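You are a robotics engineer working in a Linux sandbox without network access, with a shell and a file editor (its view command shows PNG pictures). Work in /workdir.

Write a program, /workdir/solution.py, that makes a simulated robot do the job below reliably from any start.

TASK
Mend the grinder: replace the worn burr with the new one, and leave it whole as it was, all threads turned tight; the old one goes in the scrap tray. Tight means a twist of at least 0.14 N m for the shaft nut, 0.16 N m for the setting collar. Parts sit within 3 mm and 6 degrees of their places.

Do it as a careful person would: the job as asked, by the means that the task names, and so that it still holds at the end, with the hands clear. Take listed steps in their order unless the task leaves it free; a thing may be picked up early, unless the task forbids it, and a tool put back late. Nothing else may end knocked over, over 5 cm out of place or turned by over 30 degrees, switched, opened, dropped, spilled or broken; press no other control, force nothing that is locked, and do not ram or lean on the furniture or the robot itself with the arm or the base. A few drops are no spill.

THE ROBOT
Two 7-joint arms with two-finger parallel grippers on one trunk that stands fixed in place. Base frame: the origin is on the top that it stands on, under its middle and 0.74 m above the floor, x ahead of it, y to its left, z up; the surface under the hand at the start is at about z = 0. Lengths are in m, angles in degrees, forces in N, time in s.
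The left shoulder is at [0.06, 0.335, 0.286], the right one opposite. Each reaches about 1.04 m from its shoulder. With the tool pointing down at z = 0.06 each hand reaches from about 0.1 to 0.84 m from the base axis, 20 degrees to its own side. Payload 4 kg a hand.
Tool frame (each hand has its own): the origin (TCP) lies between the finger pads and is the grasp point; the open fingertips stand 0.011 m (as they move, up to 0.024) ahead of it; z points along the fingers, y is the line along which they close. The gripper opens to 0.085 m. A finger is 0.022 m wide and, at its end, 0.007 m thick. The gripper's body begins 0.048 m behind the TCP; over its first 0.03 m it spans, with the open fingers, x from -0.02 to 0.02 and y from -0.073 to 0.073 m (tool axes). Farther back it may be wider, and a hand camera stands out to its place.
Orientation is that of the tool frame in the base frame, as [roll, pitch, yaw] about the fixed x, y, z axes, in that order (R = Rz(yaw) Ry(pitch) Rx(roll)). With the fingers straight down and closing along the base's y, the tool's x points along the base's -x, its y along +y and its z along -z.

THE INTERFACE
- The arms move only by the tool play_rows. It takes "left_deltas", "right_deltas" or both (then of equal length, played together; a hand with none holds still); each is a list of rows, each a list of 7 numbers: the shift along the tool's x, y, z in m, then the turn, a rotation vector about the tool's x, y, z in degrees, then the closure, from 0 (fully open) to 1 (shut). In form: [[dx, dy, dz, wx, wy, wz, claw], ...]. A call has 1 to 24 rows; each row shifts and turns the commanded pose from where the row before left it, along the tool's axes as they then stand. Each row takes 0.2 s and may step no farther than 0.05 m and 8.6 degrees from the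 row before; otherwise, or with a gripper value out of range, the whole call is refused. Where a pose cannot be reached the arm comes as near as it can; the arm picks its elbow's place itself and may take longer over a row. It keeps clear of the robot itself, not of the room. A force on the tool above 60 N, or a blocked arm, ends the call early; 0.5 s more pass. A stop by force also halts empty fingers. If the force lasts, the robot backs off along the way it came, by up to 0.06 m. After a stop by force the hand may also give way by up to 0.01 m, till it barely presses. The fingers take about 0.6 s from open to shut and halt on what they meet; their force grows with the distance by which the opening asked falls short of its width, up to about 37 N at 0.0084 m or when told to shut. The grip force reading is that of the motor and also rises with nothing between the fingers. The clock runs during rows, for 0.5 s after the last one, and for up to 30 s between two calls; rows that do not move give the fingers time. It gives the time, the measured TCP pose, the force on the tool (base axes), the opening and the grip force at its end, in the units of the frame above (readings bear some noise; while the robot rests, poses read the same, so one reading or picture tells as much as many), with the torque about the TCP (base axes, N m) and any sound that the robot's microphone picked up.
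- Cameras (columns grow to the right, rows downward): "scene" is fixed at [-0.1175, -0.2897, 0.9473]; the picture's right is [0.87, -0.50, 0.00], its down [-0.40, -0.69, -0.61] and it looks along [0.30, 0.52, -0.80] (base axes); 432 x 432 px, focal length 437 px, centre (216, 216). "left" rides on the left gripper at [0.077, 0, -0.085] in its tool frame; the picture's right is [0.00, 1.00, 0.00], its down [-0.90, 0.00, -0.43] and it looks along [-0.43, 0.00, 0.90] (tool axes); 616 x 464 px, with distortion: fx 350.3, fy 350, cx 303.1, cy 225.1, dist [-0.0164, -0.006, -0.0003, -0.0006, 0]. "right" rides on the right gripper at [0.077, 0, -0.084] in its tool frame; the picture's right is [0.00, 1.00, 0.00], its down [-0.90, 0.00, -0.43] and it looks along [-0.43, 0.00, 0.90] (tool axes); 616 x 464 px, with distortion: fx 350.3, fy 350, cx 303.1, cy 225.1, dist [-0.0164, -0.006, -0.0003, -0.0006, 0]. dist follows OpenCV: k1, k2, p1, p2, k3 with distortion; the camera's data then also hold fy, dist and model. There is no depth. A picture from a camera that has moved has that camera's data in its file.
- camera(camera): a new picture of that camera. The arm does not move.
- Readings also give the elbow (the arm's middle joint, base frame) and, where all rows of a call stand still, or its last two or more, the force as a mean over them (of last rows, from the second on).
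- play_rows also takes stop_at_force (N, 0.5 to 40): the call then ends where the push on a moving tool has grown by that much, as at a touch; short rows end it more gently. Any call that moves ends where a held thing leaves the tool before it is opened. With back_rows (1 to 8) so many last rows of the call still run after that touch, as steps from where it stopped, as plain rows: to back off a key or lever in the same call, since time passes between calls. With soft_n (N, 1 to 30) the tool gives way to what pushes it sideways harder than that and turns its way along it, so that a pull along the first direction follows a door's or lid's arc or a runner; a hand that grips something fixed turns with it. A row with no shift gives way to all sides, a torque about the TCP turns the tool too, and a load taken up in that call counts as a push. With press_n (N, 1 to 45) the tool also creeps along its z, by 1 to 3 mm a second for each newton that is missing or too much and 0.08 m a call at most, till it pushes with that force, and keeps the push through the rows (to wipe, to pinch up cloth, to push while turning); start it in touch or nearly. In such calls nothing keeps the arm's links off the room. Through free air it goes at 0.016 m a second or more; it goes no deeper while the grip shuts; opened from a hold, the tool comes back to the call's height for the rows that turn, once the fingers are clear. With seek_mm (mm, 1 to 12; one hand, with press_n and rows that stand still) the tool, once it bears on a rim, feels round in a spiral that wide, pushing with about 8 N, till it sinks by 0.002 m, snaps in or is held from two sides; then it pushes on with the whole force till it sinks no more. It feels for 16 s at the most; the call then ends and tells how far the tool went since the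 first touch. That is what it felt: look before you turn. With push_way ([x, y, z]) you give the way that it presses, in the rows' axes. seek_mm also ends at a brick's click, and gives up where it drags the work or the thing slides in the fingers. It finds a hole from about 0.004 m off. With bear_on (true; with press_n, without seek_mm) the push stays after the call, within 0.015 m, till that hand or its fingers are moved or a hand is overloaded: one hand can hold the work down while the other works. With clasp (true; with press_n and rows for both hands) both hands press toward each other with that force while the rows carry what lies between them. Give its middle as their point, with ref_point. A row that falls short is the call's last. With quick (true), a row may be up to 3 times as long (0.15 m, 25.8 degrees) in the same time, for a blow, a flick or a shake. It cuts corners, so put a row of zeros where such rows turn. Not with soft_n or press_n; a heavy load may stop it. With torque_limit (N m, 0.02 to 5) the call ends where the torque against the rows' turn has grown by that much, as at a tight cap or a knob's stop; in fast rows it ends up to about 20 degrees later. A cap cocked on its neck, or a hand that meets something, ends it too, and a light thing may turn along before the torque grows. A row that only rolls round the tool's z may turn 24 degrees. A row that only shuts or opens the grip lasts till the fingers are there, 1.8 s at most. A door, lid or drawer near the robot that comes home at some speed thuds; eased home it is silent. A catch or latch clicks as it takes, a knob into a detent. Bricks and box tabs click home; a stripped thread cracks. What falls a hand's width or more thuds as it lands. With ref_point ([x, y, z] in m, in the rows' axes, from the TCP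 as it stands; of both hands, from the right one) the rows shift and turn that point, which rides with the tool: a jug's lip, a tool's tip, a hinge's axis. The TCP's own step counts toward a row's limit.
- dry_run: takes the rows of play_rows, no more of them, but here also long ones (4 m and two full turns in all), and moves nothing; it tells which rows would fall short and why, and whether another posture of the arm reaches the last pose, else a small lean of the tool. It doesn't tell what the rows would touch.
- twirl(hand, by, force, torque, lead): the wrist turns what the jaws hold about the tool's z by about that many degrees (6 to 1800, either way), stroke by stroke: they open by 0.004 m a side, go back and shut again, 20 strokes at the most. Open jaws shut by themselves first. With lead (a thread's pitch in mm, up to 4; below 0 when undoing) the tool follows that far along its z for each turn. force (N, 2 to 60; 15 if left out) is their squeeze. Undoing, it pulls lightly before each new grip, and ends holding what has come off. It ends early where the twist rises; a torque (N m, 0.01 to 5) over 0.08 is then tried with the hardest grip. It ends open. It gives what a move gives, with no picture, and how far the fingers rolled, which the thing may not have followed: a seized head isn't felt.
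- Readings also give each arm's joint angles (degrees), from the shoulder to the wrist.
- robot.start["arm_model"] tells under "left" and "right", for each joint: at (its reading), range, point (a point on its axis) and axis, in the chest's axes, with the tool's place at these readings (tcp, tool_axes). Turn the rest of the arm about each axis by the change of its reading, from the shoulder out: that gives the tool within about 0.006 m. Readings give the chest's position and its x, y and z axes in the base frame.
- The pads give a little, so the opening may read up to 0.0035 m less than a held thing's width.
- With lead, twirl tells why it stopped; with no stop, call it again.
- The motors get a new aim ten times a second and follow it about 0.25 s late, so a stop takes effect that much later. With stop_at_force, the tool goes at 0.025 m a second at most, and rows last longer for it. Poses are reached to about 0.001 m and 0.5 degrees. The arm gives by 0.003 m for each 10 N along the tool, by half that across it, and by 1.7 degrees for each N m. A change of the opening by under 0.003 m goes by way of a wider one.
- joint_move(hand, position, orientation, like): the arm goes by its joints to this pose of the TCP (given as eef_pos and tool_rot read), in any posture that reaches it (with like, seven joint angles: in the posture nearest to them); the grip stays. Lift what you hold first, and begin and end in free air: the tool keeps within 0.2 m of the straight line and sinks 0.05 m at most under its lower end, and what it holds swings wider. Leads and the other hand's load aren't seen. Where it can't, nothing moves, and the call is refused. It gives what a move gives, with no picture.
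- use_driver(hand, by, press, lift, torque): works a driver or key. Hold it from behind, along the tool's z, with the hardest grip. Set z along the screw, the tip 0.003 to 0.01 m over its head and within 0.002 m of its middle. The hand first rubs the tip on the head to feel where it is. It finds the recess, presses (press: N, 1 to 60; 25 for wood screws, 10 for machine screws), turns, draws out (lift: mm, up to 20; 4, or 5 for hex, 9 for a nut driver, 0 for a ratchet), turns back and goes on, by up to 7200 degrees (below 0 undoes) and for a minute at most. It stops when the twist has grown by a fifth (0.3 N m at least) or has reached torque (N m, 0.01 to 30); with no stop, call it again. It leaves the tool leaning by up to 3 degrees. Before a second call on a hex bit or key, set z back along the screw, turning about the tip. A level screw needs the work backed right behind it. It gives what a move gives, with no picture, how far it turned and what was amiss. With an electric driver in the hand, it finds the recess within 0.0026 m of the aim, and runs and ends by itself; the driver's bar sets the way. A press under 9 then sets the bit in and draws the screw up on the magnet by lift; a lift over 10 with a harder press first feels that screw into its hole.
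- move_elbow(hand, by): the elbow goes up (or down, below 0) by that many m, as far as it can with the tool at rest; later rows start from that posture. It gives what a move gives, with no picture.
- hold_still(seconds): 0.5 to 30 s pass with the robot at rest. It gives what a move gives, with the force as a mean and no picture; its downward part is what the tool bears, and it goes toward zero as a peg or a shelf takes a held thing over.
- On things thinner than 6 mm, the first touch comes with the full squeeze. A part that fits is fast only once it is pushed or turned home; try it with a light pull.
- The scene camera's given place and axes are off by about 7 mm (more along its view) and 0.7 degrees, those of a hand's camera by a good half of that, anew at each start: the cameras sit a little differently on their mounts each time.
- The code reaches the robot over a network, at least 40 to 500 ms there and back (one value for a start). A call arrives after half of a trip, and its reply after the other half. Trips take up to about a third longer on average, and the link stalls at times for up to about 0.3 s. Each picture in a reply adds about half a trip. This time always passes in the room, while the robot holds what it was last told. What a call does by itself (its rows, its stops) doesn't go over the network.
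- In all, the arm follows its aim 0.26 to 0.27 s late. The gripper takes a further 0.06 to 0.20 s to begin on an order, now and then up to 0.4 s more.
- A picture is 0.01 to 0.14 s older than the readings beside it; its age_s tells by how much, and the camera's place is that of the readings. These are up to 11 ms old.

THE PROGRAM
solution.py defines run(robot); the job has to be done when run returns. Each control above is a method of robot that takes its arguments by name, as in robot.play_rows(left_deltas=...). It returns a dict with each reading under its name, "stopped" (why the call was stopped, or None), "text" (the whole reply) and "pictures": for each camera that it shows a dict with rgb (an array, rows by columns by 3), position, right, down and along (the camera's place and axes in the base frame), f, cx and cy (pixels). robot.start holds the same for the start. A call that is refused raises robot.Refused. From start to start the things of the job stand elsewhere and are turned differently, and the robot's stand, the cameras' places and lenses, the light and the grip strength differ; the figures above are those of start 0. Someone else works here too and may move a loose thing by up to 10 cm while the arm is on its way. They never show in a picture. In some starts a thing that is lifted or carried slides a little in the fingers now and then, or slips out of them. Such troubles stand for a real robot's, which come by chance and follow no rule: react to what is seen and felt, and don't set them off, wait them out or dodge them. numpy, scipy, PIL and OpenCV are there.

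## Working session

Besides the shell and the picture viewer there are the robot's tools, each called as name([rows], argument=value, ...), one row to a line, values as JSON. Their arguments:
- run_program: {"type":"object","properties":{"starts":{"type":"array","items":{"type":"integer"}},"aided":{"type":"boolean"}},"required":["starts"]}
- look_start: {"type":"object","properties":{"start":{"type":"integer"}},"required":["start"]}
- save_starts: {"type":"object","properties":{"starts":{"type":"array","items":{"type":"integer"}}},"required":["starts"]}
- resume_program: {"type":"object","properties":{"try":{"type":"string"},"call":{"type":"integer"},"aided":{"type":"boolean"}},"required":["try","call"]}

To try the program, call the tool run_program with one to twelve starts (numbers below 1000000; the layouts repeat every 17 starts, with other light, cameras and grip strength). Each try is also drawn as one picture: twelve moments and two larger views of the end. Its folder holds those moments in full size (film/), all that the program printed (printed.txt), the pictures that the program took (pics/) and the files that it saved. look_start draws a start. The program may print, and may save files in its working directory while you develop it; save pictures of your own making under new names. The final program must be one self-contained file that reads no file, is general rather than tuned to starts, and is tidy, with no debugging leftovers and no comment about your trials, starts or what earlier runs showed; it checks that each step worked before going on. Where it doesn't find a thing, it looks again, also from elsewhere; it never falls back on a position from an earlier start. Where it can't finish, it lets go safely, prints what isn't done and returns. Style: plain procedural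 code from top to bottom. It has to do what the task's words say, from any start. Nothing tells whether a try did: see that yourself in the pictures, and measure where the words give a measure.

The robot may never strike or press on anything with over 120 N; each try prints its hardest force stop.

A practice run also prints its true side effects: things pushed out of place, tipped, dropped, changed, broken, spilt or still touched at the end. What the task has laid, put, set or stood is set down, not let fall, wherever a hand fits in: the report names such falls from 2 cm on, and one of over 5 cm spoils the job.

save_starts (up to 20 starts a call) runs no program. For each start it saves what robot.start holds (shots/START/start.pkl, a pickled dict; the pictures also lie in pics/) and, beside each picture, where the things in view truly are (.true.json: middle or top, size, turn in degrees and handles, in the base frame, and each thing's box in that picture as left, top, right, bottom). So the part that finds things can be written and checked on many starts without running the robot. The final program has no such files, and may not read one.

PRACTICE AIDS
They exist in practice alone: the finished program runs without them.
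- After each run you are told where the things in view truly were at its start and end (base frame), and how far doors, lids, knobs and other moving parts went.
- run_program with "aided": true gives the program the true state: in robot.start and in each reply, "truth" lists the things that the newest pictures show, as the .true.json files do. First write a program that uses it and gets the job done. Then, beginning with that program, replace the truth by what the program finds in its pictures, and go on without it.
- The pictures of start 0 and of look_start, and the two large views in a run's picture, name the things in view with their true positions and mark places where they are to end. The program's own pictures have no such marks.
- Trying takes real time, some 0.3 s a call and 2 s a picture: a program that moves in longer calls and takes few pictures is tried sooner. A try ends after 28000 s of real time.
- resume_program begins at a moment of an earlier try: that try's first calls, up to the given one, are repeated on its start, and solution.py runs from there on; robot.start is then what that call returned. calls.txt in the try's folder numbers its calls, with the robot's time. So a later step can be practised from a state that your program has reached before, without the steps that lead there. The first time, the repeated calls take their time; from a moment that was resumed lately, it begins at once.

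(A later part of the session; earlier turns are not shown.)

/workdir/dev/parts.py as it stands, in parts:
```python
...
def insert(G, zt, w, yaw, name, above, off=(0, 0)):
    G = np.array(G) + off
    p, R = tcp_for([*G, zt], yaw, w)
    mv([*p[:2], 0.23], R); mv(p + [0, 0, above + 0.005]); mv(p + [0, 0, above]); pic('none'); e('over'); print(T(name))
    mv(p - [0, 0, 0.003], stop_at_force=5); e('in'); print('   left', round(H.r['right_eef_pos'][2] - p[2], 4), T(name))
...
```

run_program(starts=[120,121,122,124,125,126,128,130,131,132,133,134], aided=true)

```text
start 120: the program ran to its end; ended at 106 s after 94 calls; force stops 0; side effects: none; picture: runs/029_start120/film.png
truly, at the start (base frame, m): new burr middle [0.23, 0.115, 0.013], turned -119.0 degrees; feed worm middle [0.164, 0.23, 0.124], turned -90.0 degrees; bean throat middle [0.164, 0.23, 0.137], turned -90.0 degrees; shaft nut middle [0.164, 0.23, 0.136], turned -90.0 degrees; setting collar middle [0.164, 0.23, 0.112], turned -90.0 degrees; scrap top [0.148, -0.095, 0.004], turned -72.0 degrees; grinder leaflet middle [0.399, 0.31, 0.133], turned -95.0 degrees; scrap tray middle [0.148, -0.095, 0.014], turned -72.0 degrees
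truly, at the end (base frame, m): new burr middle [0.148, -0.095, 0.017], turned -104.0 degrees; feed worm middle [0.164, 0.23, 0.124], turned -90.0 degrees; grinding ring middle [0.164, 0.23, 0.106], turned -90.0 degrees; bean throat middle [0.164, 0.23, 0.137], turned -82.0 degrees; shaft nut middle [0.164, 0.23, 0.136], turned -90.0 degrees; setting collar middle [0.164, 0.23, 0.112], turned -90.0 degrees; scrap top [0.148, -0.095, 0.004], turned -72.0 degrees; grinder leaflet middle [0.399, 0.31, 0.133], turned -95.0 degrees; scrap tray middle [0.148, -0.095, 0.014], turned -72.0 degrees
== take_apart bean throat call 32 t 37.0
   hold bean throat change mm [-0.4 -0.7 -0.5] tilt 1 yaw -89.0 w 0.0538
   hold bean throat change mm [-0.6 -0.  -0.7] tilt 1 yaw -89.0 w 0.0538
   found bean throat [0.275, 0.005, 0.015] -89.0 0 off [0.     0.0005 0.    ]
== burr 51
   found new burr [0.23, 0.115, 0.013] -119.0 0 off [0. 0. 0.]
   hold new burr change mm [ 0.3 -0.4  0.9] tilt 0 yaw -104.0 w 0.0186
   found new burr [0.148, -0.095, 0.017] -104.0 0 off [0. 0. 0.]
== put_together bean throat call 72 t 81.1
   found bean throat [0.275, 0.005, 0.015] -89.0 0 off [0. 0. 0.]
   hold bean throat change mm [ 1.2  0.4 -0.3] tilt 0 yaw -82.0 w 0.0541
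   seated {'name': 'bean throat', 'centre': [0.164, 0.23, 0.137], 'size': [0.054, 0.054, 0.03], 'yaw': -82.0, 'tilt': 0, 'foot_top_z': [0.122, 0.152]}
end t 105.7 calls 94 strokes -91.5 16.5 axis [0.1646 0.2295]

start 121: the program ran to its end; ended at 143 s after 100 calls; force stops 0; side effects: none; picture: runs/029_start121/film.png
truly, at the start (base frame, m): new burr middle [0.079, 0.109, 0.013], turned -105.0 degrees; bean throat middle [0.114, 0.23, 0.137], turned -90.0 degrees; shaft nut middle [0.114, 0.23, 0.136], turned -90.0 degrees; setting collar middle [0.114, 0.23, 0.112], turned -90.0 degrees; scrap top [0.165, -0.077, 0.004], turned -68.0 degrees; grinder leaflet middle [0.335, 0.285, 0.133], turned -105.0 degrees; scrap tray middle [0.165, -0.077, 0.014], turned -68.0 degrees
truly, at the end (base frame, m): new burr middle [0.166, -0.076, 0.017], turned -151.0 degrees; feed worm middle [0.114, 0.23, 0.124], turned -90.0 degrees; grinding ring middle [0.114, 0.23, 0.106], turned -90.0 degrees; bean throat middle [0.115, 0.23, 0.137], turned -93.0 degrees; shaft nut middle [0.114, 0.23, 0.136], turned -90.0 degrees; setting collar middle [0.114, 0.23, 0.112], turned -90.0 degrees; scrap top [0.165, -0.077, 0.004], turned -68.0 degrees; grinder leaflet middle [0.335, 0.285, 0.133], turned -105.0 degrees; scrap tray middle [0.165, -0.077, 0.014], turned -68.0 degrees
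== take_apart bean throat call 30 t 41.1
   hold bean throat change mm [-1.   0.1 -0.4] tilt 0 yaw -90.0 w 0.0533
   hold bean throat change mm [-0.1  0.1  0.1] tilt 0 yaw -92.0 w 0.053
   found bean throat [0.3, -0.02, 0.015] -92.0 0 off [0.     0.0005 0.    ]
== burr 48
SEARCH new burr
    {'name': 'new burr', 'centre': [0.022, 0.133, 0.013], 'size': [0.032, 0.032, 0.026], 'yaw': -92.0, 'tilt': 0, 'foot_top_z': [0.0, 0.026]}
    {'name': 'new burr', 'centre': [0.022, 0.133, 0.013], 'size': [0.032, 0.032, 0.026], 'yaw': -92.0, 'tilt': 0, 'foot_top_z': [0.0, 0.026]}
    {'name': 'new burr', 'centre': [0.022, 0.133, 0.013], 'size': [0.032, 0.032, 0.026], 'yaw': -92.0, 'tilt': 0, 'foot_top_z': [0.0, 0.026]}
    {'name': 'new burr', 'centre': [0.022, 0.133, 0.013], 'size': [0.032, 0.032, 0.026], 'yaw': -92.0, 'tilt': 0, 'foot_top_z': [0.0, 0.026]}
   found new burr [0.022, 0.133, 0.013] -92.0 0 off [0. 0. 0.]
   hold new burr change mm [-0.1 -0.3 -0. ] tilt 1 yaw -151.0 w 0.0193
   found new burr [0.166, -0.076, 0.017] -151.0 0 off [0.001 0.001 0.   ]
== put_together bean throat call 81 t 115.7
   found bean throat [0.3, -0.02, 0.015] -92.0 0 off [0. 0. 0.]
   hold bean throat change mm [-0.2 -0.4  0.2] tilt 0 yaw -93.0 w 0.0532
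   seated {'name': 'bean throat', 'centre': [0.115, 0.23, 0.137], 'size': [0.054, 0.054, 0.03], 'yaw': -93.0, 'tilt': 0, 'foot_top_z': [0.122, 0.152]}
end t 142.6 calls 100 strokes -102.0 -18.0 axis [0.1146 0.2295]

start 122: the program ran to its end; ended at 111 s after 86 calls; force stops 0; side effects: none; picture: runs/029_start122/film.png
truly, at the start (base frame, m): new burr middle [0.013, 0.126, 0.013], turned -56.0 degrees; bean throat middle [0.164, 0.23, 0.137], turned -90.0 degrees; shaft nut middle [0.164, 0.23, 0.136], turned -90.0 degrees; setting collar middle [0.164, 0.23, 0.112], turned -90.0 degrees; scrap top [0.202, -0.097, 0.004], turned -73.0 degrees; grinder leaflet middle [0.442, 0.279, 0.133], turned -90.0 degrees; scrap tray middle [0.202, -0.097, 0.014], turned -73.0 degrees
truly, at the end (base frame, m): new burr middle [0.202, -0.098, 0.017], turned -56.0 degrees; feed worm middle [0.164, 0.23, 0.124], turned -90.0 degrees; grinding ring middle [0.164, 0.23, 0.106], turned -90.0 degrees; bean throat middle [0.165, 0.23, 0.137], turned -82.0 degrees; shaft nut middle [0.164, 0.23, 0.136], turned -90.0 degrees; setting collar middle [0.164, 0.23, 0.112], turned -90.0 degrees; scrap top [0.202, -0.097, 0.004], turned -73.0 degrees; grinder leaflet middle [0.442, 0.279, 0.133], turned -90.0 degrees; scrap tray middle [0.202, -0.097, 0.014], turned -73.0 degrees
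== take_apart bean throat call 32 t 42.6
   hold bean throat change mm [-1.4  0.2 -0.1] tilt 0 yaw -89.0 w 0.0538
   hold bean throat change mm [-0.5  0.7 -0. ] tilt 0 yaw -90.0 w 0.0538
   found bean throat [0.199, 0.08, 0.015] -90.0 0 off [-0.001   0.0005  0.    ]
== burr 49
   found new burr [0.013, 0.126, 0.013] -56.0 0 off [0. 0. 0.]
   hold new burr change mm [-0.4  0.2 -0.2] tilt 0 yaw -56.0 w 0.0195
   found new burr [0.202, -0.098, 0.017] -56.0 0 off [ 0.    -0.001  0.   ]
== put_together bean throat call 67 t 87.1
   found bean throat [0.199, 0.08, 0.015] -90.0 0 off [0. 0. 0.]
   hold bean throat change mm [-0.3 -0.5  0. ] tilt 0 yaw -82.0 w 0.0544
   seated {'name': 'bean throat', 'centre': [0.165, 0.23, 0.137], 'size': [0.054, 0.054, 0.03], 'yaw': -82.0, 'tilt': 0, 'foot_top_z': [0.122, 0.152]}
end t 110.5 calls 86 strokes -91.5 16.5 axis [0.1646 0.2295]

start 124: the program ran to its end; ended at 102 s after 87 calls; force stops 0; side effects: none; picture: runs/029_start124/film.png
truly, at the start (base frame, m): new burr middle [0.154, 0.078, 0.013], turned -98.0 degrees; bean throat middle [0.114, 0.18, 0.137], turned -90.0 degrees; shaft nut middle [0.114, 0.18, 0.136], turned -90.0 degrees; setting collar middle [0.114, 0.18, 0.112], turned -90.0 degrees; grinder leaflet middle [0.326, 0.255, 0.133], turned -83.0 degrees; scrap tray middle [0.194, -0.092, 0.014], turned -103.0 degrees
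truly, at the end (base frame, m): feed worm middle [0.114, 0.18, 0.124], turned -90.0 degrees; grinding ring middle [0.114, 0.18, 0.106], turned -90.0 degrees; bean throat middle [0.114, 0.179, 0.137], turned -82.0 degrees; shaft nut middle [0.114, 0.18, 0.136], turned -90.0 degrees; setting collar middle [0.114, 0.18, 0.112], turned -90.0 degrees; grinder leaflet middle [0.326, 0.255, 0.133], turned -83.0 degrees; scrap tray middle [0.194, -0.092, 0.014], turned -103.0 degrees
== take_apart bean throat call 32 t 37.4
   hold bean throat change mm [-0.7  0.1 -0.8] tilt 0 yaw -90.0 w 0.0535
   hold bean throat change mm [-0.8 -0.3 -0.2] tilt 0 yaw -90.0 w 0.0535
   found bean throat [0.349, -0.069, 0.015] -90.0 0 off [-0.001   0.0015  0.    ]
== burr 50
   found new burr [0.154, 0.078, 0.013] -98.0 0 off [0. 0. 0.]
   hold new burr change mm [-0.1  0.5  0.1] tilt 1 yaw -98.0 w 0.0189
   found new burr [0.194, -0.091, 0.017] -98.0 0 off [0.    0.001 0.   ]
== put_together bean throat call 70 t 80.3
   found bean throat [0.349, -0.069, 0.015] -90.0 0 off [0. 0. 0.]
   hold bean throat change mm [-0.4 -0.2 -0.1] tilt 0 yaw -82.0 w 0.0539
   seated {'name': 'bean throat', 'centre': [0.114, 0.179, 0.137], 'size': [0.054, 0.054, 0.03], 'yaw': -82.0, 'tilt': 0, 'foot_top_z': [0.122, 0.152]}
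end t 102.0 calls 87 strokes -91.5 16.5 axis [0.1146 0.1795]

start 125: the program ran to its end; ended at 93 s after 86 calls; force stops 0; side effects: none; picture: runs/029_start125/film.png
truly, at the start (base frame, m): new burr middle [0.124, 0.142, 0.013], turned -126.0 degrees; bean throat middle [0.164, 0.23, 0.137], turned -90.0 degrees; shaft nut middle [0.164, 0.23, 0.136], turned -90.0 degrees; setting collar middle [0.164, 0.23, 0.112], turned -90.0 degrees; scrap top [0.159, -0.108, 0.004], turned -102.0 degrees; grinder leaflet middle [0.338, 0.264, 0.133], turned -86.0 degrees; scrap tray middle [0.159, -0.108, 0.014], turned -102.0 degrees
truly, at the end (base frame, m): new burr middle [0.16, -0.108, 0.017], turned -67.0 degrees; feed worm middle [0.164, 0.23, 0.124], turned -90.0 degrees; grinding ring middle [0.164, 0.23, 0.106], turned -90.0 degrees; bean throat middle [0.165, 0.23, 0.137], turned -83.0 degrees; shaft nut middle [0.164, 0.23, 0.136], turned -90.0 degrees; setting collar middle [0.164, 0.23, 0.112], turned -90.0 degrees; scrap top [0.159, -0.108, 0.004], turned -102.0 degrees; grinder leaflet middle [0.338, 0.264, 0.133], turned -86.0 degrees; scrap tray middle [0.159, -0.108, 0.014], turned -102.0 degrees
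== take_apart bean throat call 32 t 34.1
   hold bean throat change mm [-1.5  0.2  0.4] tilt 0 yaw -90.0 w 0.0535
   hold bean throat change mm [-0.2 -0.3 -0.2] tilt 0 yaw -90.0 w 0.0535
   found bean throat [0.175, 0.054, 0.015] -90.0 0 off [ 0.     -0.0005  0.    ]
== burr 48
   found new burr [0.124, 0.142, 0.013] -126.0 0 off [0. 0. 0.]
   hold new burr change mm [ 0.8  0.1 -0.2] tilt 0 yaw -66.0 w 0.0191
   found new burr [0.16, -0.108, 0.017] -67.0 0 off [0.001 0.    0.   ]
== put_together bean throat call 69 t 74.0
   found bean throat [0.175, 0.054, 0.015] -90.0 0 off [0. 0. 0.]
   hold bean throat change mm [-0.3  0.2 -0.4] tilt 0 yaw -83.0 w 0.054
   seated {'name': 'bean throat', 'centre': [0.165, 0.23, 0.137], 'size': [0.054, 0.054, 0.03], 'yaw': -83.0, 'tilt': 0, 'foot_top_z': [0.122, 0.152]}
end t 93.0 calls 86 strokes -91.5 16.5 axis [0.1646 0.2295]

start 126: the program ran to its end; ended at 159 s after 93 calls; force stops 0; side effects: none; picture: runs/029_start126/film.png
truly, at the start (base frame, m): new burr middle [0.073, -0.071, 0.013], turned -88.0 degrees; bean throat middle [0.064, 0.13, 0.137], turned -90.0 degrees; setting collar middle [0.064, 0.13, 0.112], turned -90.0 degrees; grinder leaflet middle [0.237, 0.134, 0.133], turned -88.0 degrees; scrap tray middle [0.176, -0.193, 0.014], turned -77.0 degrees
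truly, at the end (base frame, m): new burr middle [0.186, -0.19, 0.017], turned -43.0 degrees; feed worm middle [0.064, 0.13, 0.124], turned -90.0 degrees; grinding ring middle [0.064, 0.13, 0.106], turned -90.0 degrees; bean throat middle [0.065, 0.13, 0.137], turned -86.0 degrees; shaft nut middle [0.064, 0.13, 0.136], turned -90.0 degrees; setting collar middle [0.064, 0.13, 0.112], turned -90.0 degrees; grinder leaflet middle [0.237, 0.134, 0.133], turned -88.0 degrees; scrap tray middle [0.176, -0.193, 0.014], turned -77.0 degrees
== take_apart bean throat call 32 t 62.0
   hold bean throat change mm [-1.1  0.3  0.7] tilt 0 yaw -90.0 w 0.0537
   hold bean throat change mm [ 0.3 -0.3 -0.3] tilt 2 yaw -94.0 w 0.0528
   found bean throat [0.299, -0.17, 0.015] -94.0 0 off [-0.001   0.0005  0.    ]
== burr 52
   found new burr [0.073, -0.071, 0.013] -88.0 0 off [0. 0. 0.]
   hold new burr change mm [-0.3 -0.3 -0.3] tilt 0 yaw -43.0 w 0.0193
   found new burr [0.186, -0.19, 0.017] -43.0 0 off [0.0003 0.0008 0.    ]
== put_together bean throat call 72 t 123.3
   found bean throat [0.299, -0.17, 0.015] -94.0 0 off [0. 0. 0.]
   hold bean throat change mm [ 0.4 -0.3 -0.6] tilt 1 yaw -86.0 w 0.054
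   seated {'name': 'bean throat', 'centre': [0.065, 0.13, 0.137], 'size': [0.054, 0.054, 0.03], 'yaw': -86.0, 'tilt': 0, 'foot_top_z': [0.122, 0.152]}
end t 157.7 calls 93 strokes -91.5 16.5 axis [0.0646 0.1295]

start 128: the program ran to its end; ended at 147 s after 93 calls; force stops 0; side effects: none; picture: runs/029_start128/film.png
truly, at the start (base frame, m): bean throat middle [0.164, 0.23, 0.137], turned -90.0 degrees; setting collar middle [0.164, 0.23, 0.112], turned -90.0 degrees; scrap top [0.155, -0.058, 0.004], turned -76.0 degrees; grinder leaflet middle [0.415, 0.238, 0.133], turned -97.0 degrees
truly, at the end (base frame, m): new burr middle [0.156, -0.059, 0.017], turned -36.0 degrees; feed worm middle [0.164, 0.23, 0.124], turned -90.0 degrees; grinding ring middle [0.164, 0.23, 0.106], turned -90.0 degrees; bean throat middle [0.164, 0.23, 0.137], turned -82.0 degrees; shaft nut middle [0.164, 0.23, 0.136], turned -90.0 degrees; setting collar middle [0.164, 0.23, 0.112], turned -90.0 degrees; scrap top [0.155, -0.058, 0.004], turned -76.0 degrees; grinder leaflet middle [0.415, 0.238, 0.133], turned -97.0 degrees; scrap tray middle [0.155, -0.058, 0.014], turned -76.0 degrees
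== take_apart bean throat call 32 t 53.5
   hold bean throat change mm [-1.5  0.8 -0.2] tilt 0 yaw -90.0 w 0.0536
   hold bean throat change mm [ 0.3 -0.2 -0.4] tilt 0 yaw -90.0 w 0.0536
   found bean throat [0.326, -0.07, 0.015] -90.0 0 off [0.001  0.0005 0.    ]
== burr 50
   found new burr [0.171, 0.15, 0.013] -96.0 0 off [0. 0. 0.]
   hold new burr change mm [-0.2  0.1 -0.4] tilt 0 yaw -36.0 w 0.0195
   found new burr [0.156, -0.059, 0.017] -36.0 0 off [ 0.001 -0.001  0.   ]
== put_together bean throat call 71 t 113.2
   found bean throat [0.326, -0.07, 0.015] -90.0 0 off [0. 0. 0.]
   hold bean throat change mm [ 0.3  0.3 -0.8] tilt 0 yaw -82.0 w 0.0539
   seated {'name': 'bean throat', 'centre': [0.164, 0.23, 0.137], 'size': [0.054, 0.054, 0.03], 'yaw': -82.0, 'tilt': 0, 'foot_top_z': [0.122, 0.152]}
end t 146.3 calls 93 strokes -91.5 16.5 axis [0.1646 0.2295]

start 130: the program ran to its end; ended at 99 s after 87 calls; force stops 0; side effects: none; picture: runs/029_start130/film.png
truly, at the start (base frame, m): new burr middle [0.221, 0.141, 0.013], turned -59.0 degrees; bean throat middle [0.164, 0.23, 0.137], turned -90.0 degrees; setting collar middle [0.164, 0.23, 0.112], turned -90.0 degrees; scrap top [0.159, -0.092, 0.004], turned -83.0 degrees; grinder leaflet middle [0.397, 0.356, 0.133], turned -102.0 degrees; scrap tray middle [0.159, -0.092, 0.014], turned -83.0 degrees
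truly, at the end (base frame, m): feed worm middle [0.164, 0.23, 0.124], turned -90.0 degrees; grinding ring middle [0.164, 0.23, 0.106], turned -90.0 degrees; bean throat middle [0.164, 0.229, 0.137], turned -83.0 degrees; shaft nut middle [0.164, 0.23, 0.136], turned -90.0 degrees; setting collar middle [0.164, 0.23, 0.112], turned -90.0 degrees; grinder leaflet middle [0.397, 0.356, 0.133], turned -102.0 degrees; scrap tray middle [0.159, -0.092, 0.014], turned -83.0 degrees
== take_apart bean throat call 32 t 38.1
   hold bean throat change mm [-1.3 -0.4 -0.9] tilt 0 yaw -90.0 w 0.0534
   hold bean throat change mm [0.8 0.2 1.1] tilt 0 yaw -90.0 w 0.0534
   found bean throat [0.3, 0.054, 0.015] -90.0 0 off [ 0.     -0.0005  0.    ]
== burr 48
   found new burr [0.221, 0.141, 0.013] -59.0 0 off [0. 0. 0.]
   hold new burr change mm [ 0.5 -0.5  0.4] tilt 1 yaw -59.0 w 0.0183
   found new burr [0.159, -0.092, 0.017] -59.0 0 off [0. 0. 0.]
== put_together bean throat call 66 t 75.5
   found bean throat [0.3, 0.054, 0.015] -90.0 0 off [0. 0. 0.]
   hold bean throat change mm [0.8 0.4 0.2] tilt 1 yaw -82.0 w 0.0539
   seated {'name': 'bean throat', 'centre': [0.164, 0.229, 0.137], 'size': [0.054, 0.054, 0.03], 'yaw': -83.0, 'tilt': 0, 'foot_top_z': [0.122, 0.152]}
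end t 98.7 calls 87 strokes -91.5 16.5 axis [0.1646 0.2295]

start 131: the program ran to its end; ended at 93 s after 83 calls; force stops 0; side effects: none; picture: runs/029_start131/film.png
truly, at the start (base frame, m): new burr middle [0.047, 0.14, 0.013], turned -100.0 degrees; bean throat middle [0.164, 0.23, 0.137], turned -90.0 degrees; shaft nut middle [0.164, 0.23, 0.136], turned -90.0 degrees; setting collar middle [0.164, 0.23, 0.112], turned -90.0 degrees; scrap top [0.172, -0.121, 0.004], turned -99.0 degrees; grinder leaflet middle [0.406, 0.255, 0.133], turned -101.0 degrees; scrap tray middle [0.172, -0.121, 0.014], turned -99.0 degrees
truly, at the end (base frame, m): new burr middle [0.172, -0.12, 0.017], turned -85.0 degrees; feed worm middle [0.164, 0.23, 0.124], turned -90.0 degrees; grinding ring middle [0.164, 0.23, 0.106], turned -90.0 degrees; bean throat middle [0.165, 0.23, 0.137], turned -83.0 degrees; shaft nut middle [0.164, 0.23, 0.136], turned -90.0 degrees; setting collar middle [0.164, 0.23, 0.112], turned -90.0 degrees; scrap top [0.172, -0.121, 0.004], turned -99.0 degrees; grinder leaflet middle [0.406, 0.255, 0.133], turned -101.0 degrees; scrap tray middle [0.172, -0.121, 0.014], turned -99.0 degrees
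== take_apart bean throat call 32 t 36.1
   hold bean throat change mm [-0.6 -0.  -0.5] tilt 0 yaw -90.0 w 0.0537
   hold bean throat change mm [-1.3 -0.5 -0.8] tilt 1 yaw -90.0 w 0.0537
   found bean throat [0.151, 0.079, 0.015] -90.0 0 off [ 0.001  -0.0005  0.    ]
== burr 48
   found new burr [0.047, 0.14, 0.013] -100.0 0 off [0. 0. 0.]
   hold new burr change mm [-0.  -0.5 -0.1] tilt 0 yaw -85.0 w 0.019
   found new burr [0.172, -0.12, 0.017] -85.0 0 off [0.    0.001 0.   ]
== put_together bean throat call 66 t 73.7
   found bean throat [0.151, 0.079, 0.015] -90.0 0 off [0. 0. 0.]
   hold bean throat change mm [-0.2 -0.1 -0.2] tilt 0 yaw -83.0 w 0.054
   seated {'name': 'bean throat', 'centre': [0.165, 0.23, 0.137], 'size': [0.054, 0.054, 0.03], 'yaw': -83.0, 'tilt': 0, 'foot_top_z': [0.122, 0.152]}
end t 92.4 calls 83 strokes -91.5 16.5 axis [0.1646 0.2295]

start 132: the program ran to its end; ended at 86 s after 74 calls; force stops 0; side effects: none; picture: runs/029_start132/film.png
truly, at the start (base frame, m): new burr middle [0.12, 0.075, 0.013], turned -72.0 degrees; bean throat middle [0.114, 0.23, 0.137], turned -90.0 degrees; shaft nut middle [0.114, 0.23, 0.136], turned -90.0 degrees; setting collar middle [0.114, 0.23, 0.112], turned -90.0 degrees; scrap top [0.198, -0.063, 0.004], turned -61.0 degrees; scrap tray middle [0.198, -0.063, 0.014], turned -61.0 degrees; grinder leaflet middle [0.358, 0.33, 0.133], turned -94.0 degrees
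truly, at the end (base frame, m): new burr middle [0.078, -0.003, 0.013], turned -69.0 degrees; grinding ring middle [0.114, 0.23, 0.106], turned -90.0 degrees; bean throat middle [0.326, 0.029, 0.015], turned -90.0 degrees; shaft nut middle [0.114, 0.23, 0.136], turned -90.0 degrees; setting collar middle [0.114, 0.23, 0.112], turned -90.0 degrees; worn burr middle [0.114, 0.23, 0.105], turned -90.0 degrees; scrap top [0.198, -0.063, 0.004], turned -61.0 degrees; scrap tray middle [0.198, -0.063, 0.014], turned -61.0 degrees
== take_apart bean throat call 30 t 34.7
   hold bean throat change mm [-1.9  0.1 -1.2] tilt 0 yaw -90.0 w 0.0537
   hold bean throat change mm [ 0.4 -0.   0.3] tilt 0 yaw -90.0 w 0.0537
   found bean throat [0.326, 0.029, 0.015] -90.0 0 off [ 0.001  -0.0005  0.    ]
== burr 49
   found new burr [0.12, 0.075, 0.013] -72.0 0 off [0. 0. 0.]
SEARCH new burr
    {'name': 'new burr', 'centre': [0.078, -0.003, 0.013], 'size': [0.032, 0.032, 0.026], 'yaw': -69.0, 'tilt': 0, 'foot_top_z': [0.0, 0.026]}
    {'name': 'new burr', 'centre': [0.078, -0.003, 0.013], 'size': [0.032, 0.032, 0.026], 'yaw': -69.0, 'tilt': 0, 'foot_top_z': [0.0, 0.026]}
    {'name': 'new burr', 'centre': [0.078, -0.003, 0.013], 'size': [0.032, 0.032, 0.026], 'yaw': -69.0, 'tilt': 0, 'foot_top_z': [0.0, 0.026]}
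    {'name': 'new burr', 'centre': [0.078, -0.003, 0.013], 'size': [0.032, 0.032, 0.026], 'yaw': -69.0, 'tilt': 0, 'foot_top_z': [0.0, 0.026]}
stopped the hand can't get at the new burr
end t 86.3 calls 74 strokes -102.0 -18.0 axis [0.1146 0.2295]

start 133: the program ran to its end; ended at 92 s after 85 calls; force stops 0; side effects: none; picture: runs/029_start133/film.png
truly, at the start (base frame, m): new burr middle [0.119, 0.033, 0.013], turned -62.0 degrees; bean throat middle [0.164, 0.18, 0.137], turned -90.0 degrees; shaft nut middle [0.164, 0.18, 0.136], turned -90.0 degrees; setting collar middle [0.164, 0.18, 0.112], turned -90.0 degrees; scrap top [0.212, -0.139, 0.004], turned -132.0 degrees; grinder leaflet middle [0.419, 0.223, 0.133], turned -91.0 degrees
truly, at the end (base frame, m): new burr middle [0.212, -0.137, 0.017], turned -92.0 degrees; feed worm middle [0.164, 0.18, 0.124], turned -90.0 degrees; grinding ring middle [0.164, 0.18, 0.106], turned -90.0 degrees; bean throat middle [0.164, 0.18, 0.137], turned -84.0 degrees; shaft nut middle [0.164, 0.18, 0.136], turned -90.0 degrees; setting collar middle [0.164, 0.18, 0.112], turned -90.0 degrees; scrap top [0.212, -0.139, 0.004], turned -132.0 degrees; grinder leaflet middle [0.419, 0.223, 0.133], turned -91.0 degrees; scrap tray middle [0.212, -0.139, 0.014], turned -132.0 degrees
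== take_apart bean throat call 32 t 36.5
   hold bean throat change mm [-0.8 -0.3  0.1] tilt 0 yaw -91.0 w 0.0534
   hold bean throat change mm [-0.5  0.1 -0.5] tilt 1 yaw -91.0 w 0.0534
   found bean throat [0.224, 0.054, 0.015] -91.0 0 off [-0.001  -0.0005  0.    ]
== burr 49
   found new burr [0.119, 0.033, 0.013] -62.0 0 off [0. 0. 0.]
   hold new burr change mm [-0.8 -0.6  0.8] tilt 0 yaw -92.0 w 0.0188
   found new burr [0.212, -0.137, 0.017] -92.0 0 off [0.    0.002 0.   ]
== put_together bean throat call 68 t 73.5
   found bean throat [0.224, 0.054, 0.015] -91.0 0 off [0. 0. 0.]
   hold bean throat change mm [-0.  -0.2  0.2] tilt 0 yaw -84.0 w 0.054
   seated {'name': 'bean throat', 'centre': [0.164, 0.18, 0.137], 'size': [0.054, 0.054, 0.03], 'yaw': -84.0, 'tilt': 0, 'foot_top_z': [0.122, 0.152]}
end t 92.2 calls 85 strokes -91.5 16.5 axis [0.1646 0.1795]

start 134: the program ran to its end; ended at 115 s after 87 calls; force stops 0; side effects: none; picture: runs/029_start134/film.png
truly, at the start (base frame, m): new burr middle [0.042, 0.145, 0.013], turned -67.0 degrees; feed worm middle [0.164, 0.23, 0.124], turned -90.0 degrees; bean throat middle [0.164, 0.23, 0.137], turned -90.0 degrees; shaft nut middle [0.164, 0.23, 0.136], turned -90.0 degrees; setting collar middle [0.164, 0.23, 0.112], turned -90.0 degrees; scrap top [0.177, -0.057, 0.004], turned -79.0 degrees; grinder leaflet middle [0.357, 0.322, 0.133], turned -88.0 degrees; scrap tray middle [0.177, -0.057, 0.014], turned -79.0 degrees
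truly, at the end (base frame, m): new burr middle [0.177, -0.056, 0.017], turned -65.0 degrees; feed worm middle [0.164, 0.23, 0.124], turned -90.0 degrees; grinding ring middle [0.164, 0.23, 0.106], turned -90.0 degrees; bean throat middle [0.164, 0.23, 0.137], turned -83.0 degrees; shaft nut middle [0.164, 0.23, 0.136], turned -90.0 degrees; setting collar middle [0.164, 0.23, 0.112], turned -90.0 degrees; scrap top [0.177, -0.057, 0.004], turned -79.0 degrees; grinder leaflet middle [0.357, 0.322, 0.133], turned -88.0 degrees; scrap tray middle [0.177, -0.057, 0.014], turned -79.0 degrees
== take_apart bean throat call 32 t 41.8
   hold bean throat change mm [-0.5 -0.2  0.2] tilt 0 yaw -90.0 w 0.0539
   hold bean throat change mm [-1.8 -0.3  0. ] tilt 0 yaw -90.0 w 0.0539
   found bean throat [0.326, 0.004, 0.015] -90.0 0 off [ 0.001  -0.0005  0.    ]
== burr 48
   found new burr [0.042, 0.145, 0.013] -67.0 0 off [0. 0. 0.]
   hold new burr change mm [-1.  -0.5 -0.6] tilt 1 yaw -66.0 w 0.0187
   found new burr [0.177, -0.056, 0.017] -65.0 0 off [0.    0.001 0.   ]
== put_together bean throat call 67 t 88.3
   found bean throat [0.326, 0.004, 0.015] -90.0 0 off [0. 0. 0.]
   hold bean throat change mm [-0.5  0.5 -0. ] tilt 0 yaw -83.0 w 0.0544
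   seated {'name': 'bean throat', 'centre': [0.164, 0.23, 0.137], 'size': [0.054, 0.054, 0.03], 'yaw': -83.0, 'tilt': 0, 'foot_top_z': [0.122, 0.152]}
end t 114.7 calls 87 strokes -91.5 16.5 axis [0.1646 0.2295]
```

```bash
cd /workdir && cat > dev/data.py <<'E'
import glob, pickle, numpy as np, cv2
def runs(pattern='0[2-9]*'):
    for f in sorted(glob.glob(f'/workdir/runs/{pattern}/shots.pkl')):
        S = pickle.load(open(f, 'rb'))
        if S: yield f.split('/')[-2], S
def sheet(ims, cols, out='/workdir/pics/m.png', scale=1, labels=None):
    ims = [cv2.resize(np.ascontiguousarray(i), None, fx=scale, fy=scale, interpolation=cv2.INTER_AREA if scale < 1 else cv2.INTER_CUBIC) for i in ims]
    H, W = max(i.shape[0] for i in ims), max(i.shape[1] for i in ims)
    M = np.zeros((H * ((len(ims) + cols - 1) // cols), W * cols, 3), 'u1')
    for k, i in enumerate(ims):
        if i.ndim == 2: i = np.dstack([i] * 3)
        i = i.copy()
        if labels: cv2.putText(i, str(labels[k]), (2, 11), 0, 0.4, (255, 255, 0), 1)
        M[k // cols * H:k // cols * H + i.shape[0], k % cols * W:k % cols * W + i.shape[1]] = i
    cv2.imwrite(out, M[..., ::-1])
E
python3 - <<'E'
import sys; sys.path.insert(0,'/workdir/dev')
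from data import *
ims=[];L=[]
for n,S in runs():
    if len(S)<9: continue
    ims.append(S[2]['pic']['rgb']); L.append(n)
sheet(ims,5,scale=0.6,labels=L)
ims=[];L=[]
for n,S in runs('027*'):
    for s in S:
        if s['tag'].startswith(('find','hold','seated','calib')) and n[-3:] in('106',): ims.append(s['pic']['rgb'][100:420,140:470]); L.append(s['tag'])
sheet(ims,8,'/workdir/pics/m2.png',scale=0.75,labels=L)
E
```

```text
(no output)
```

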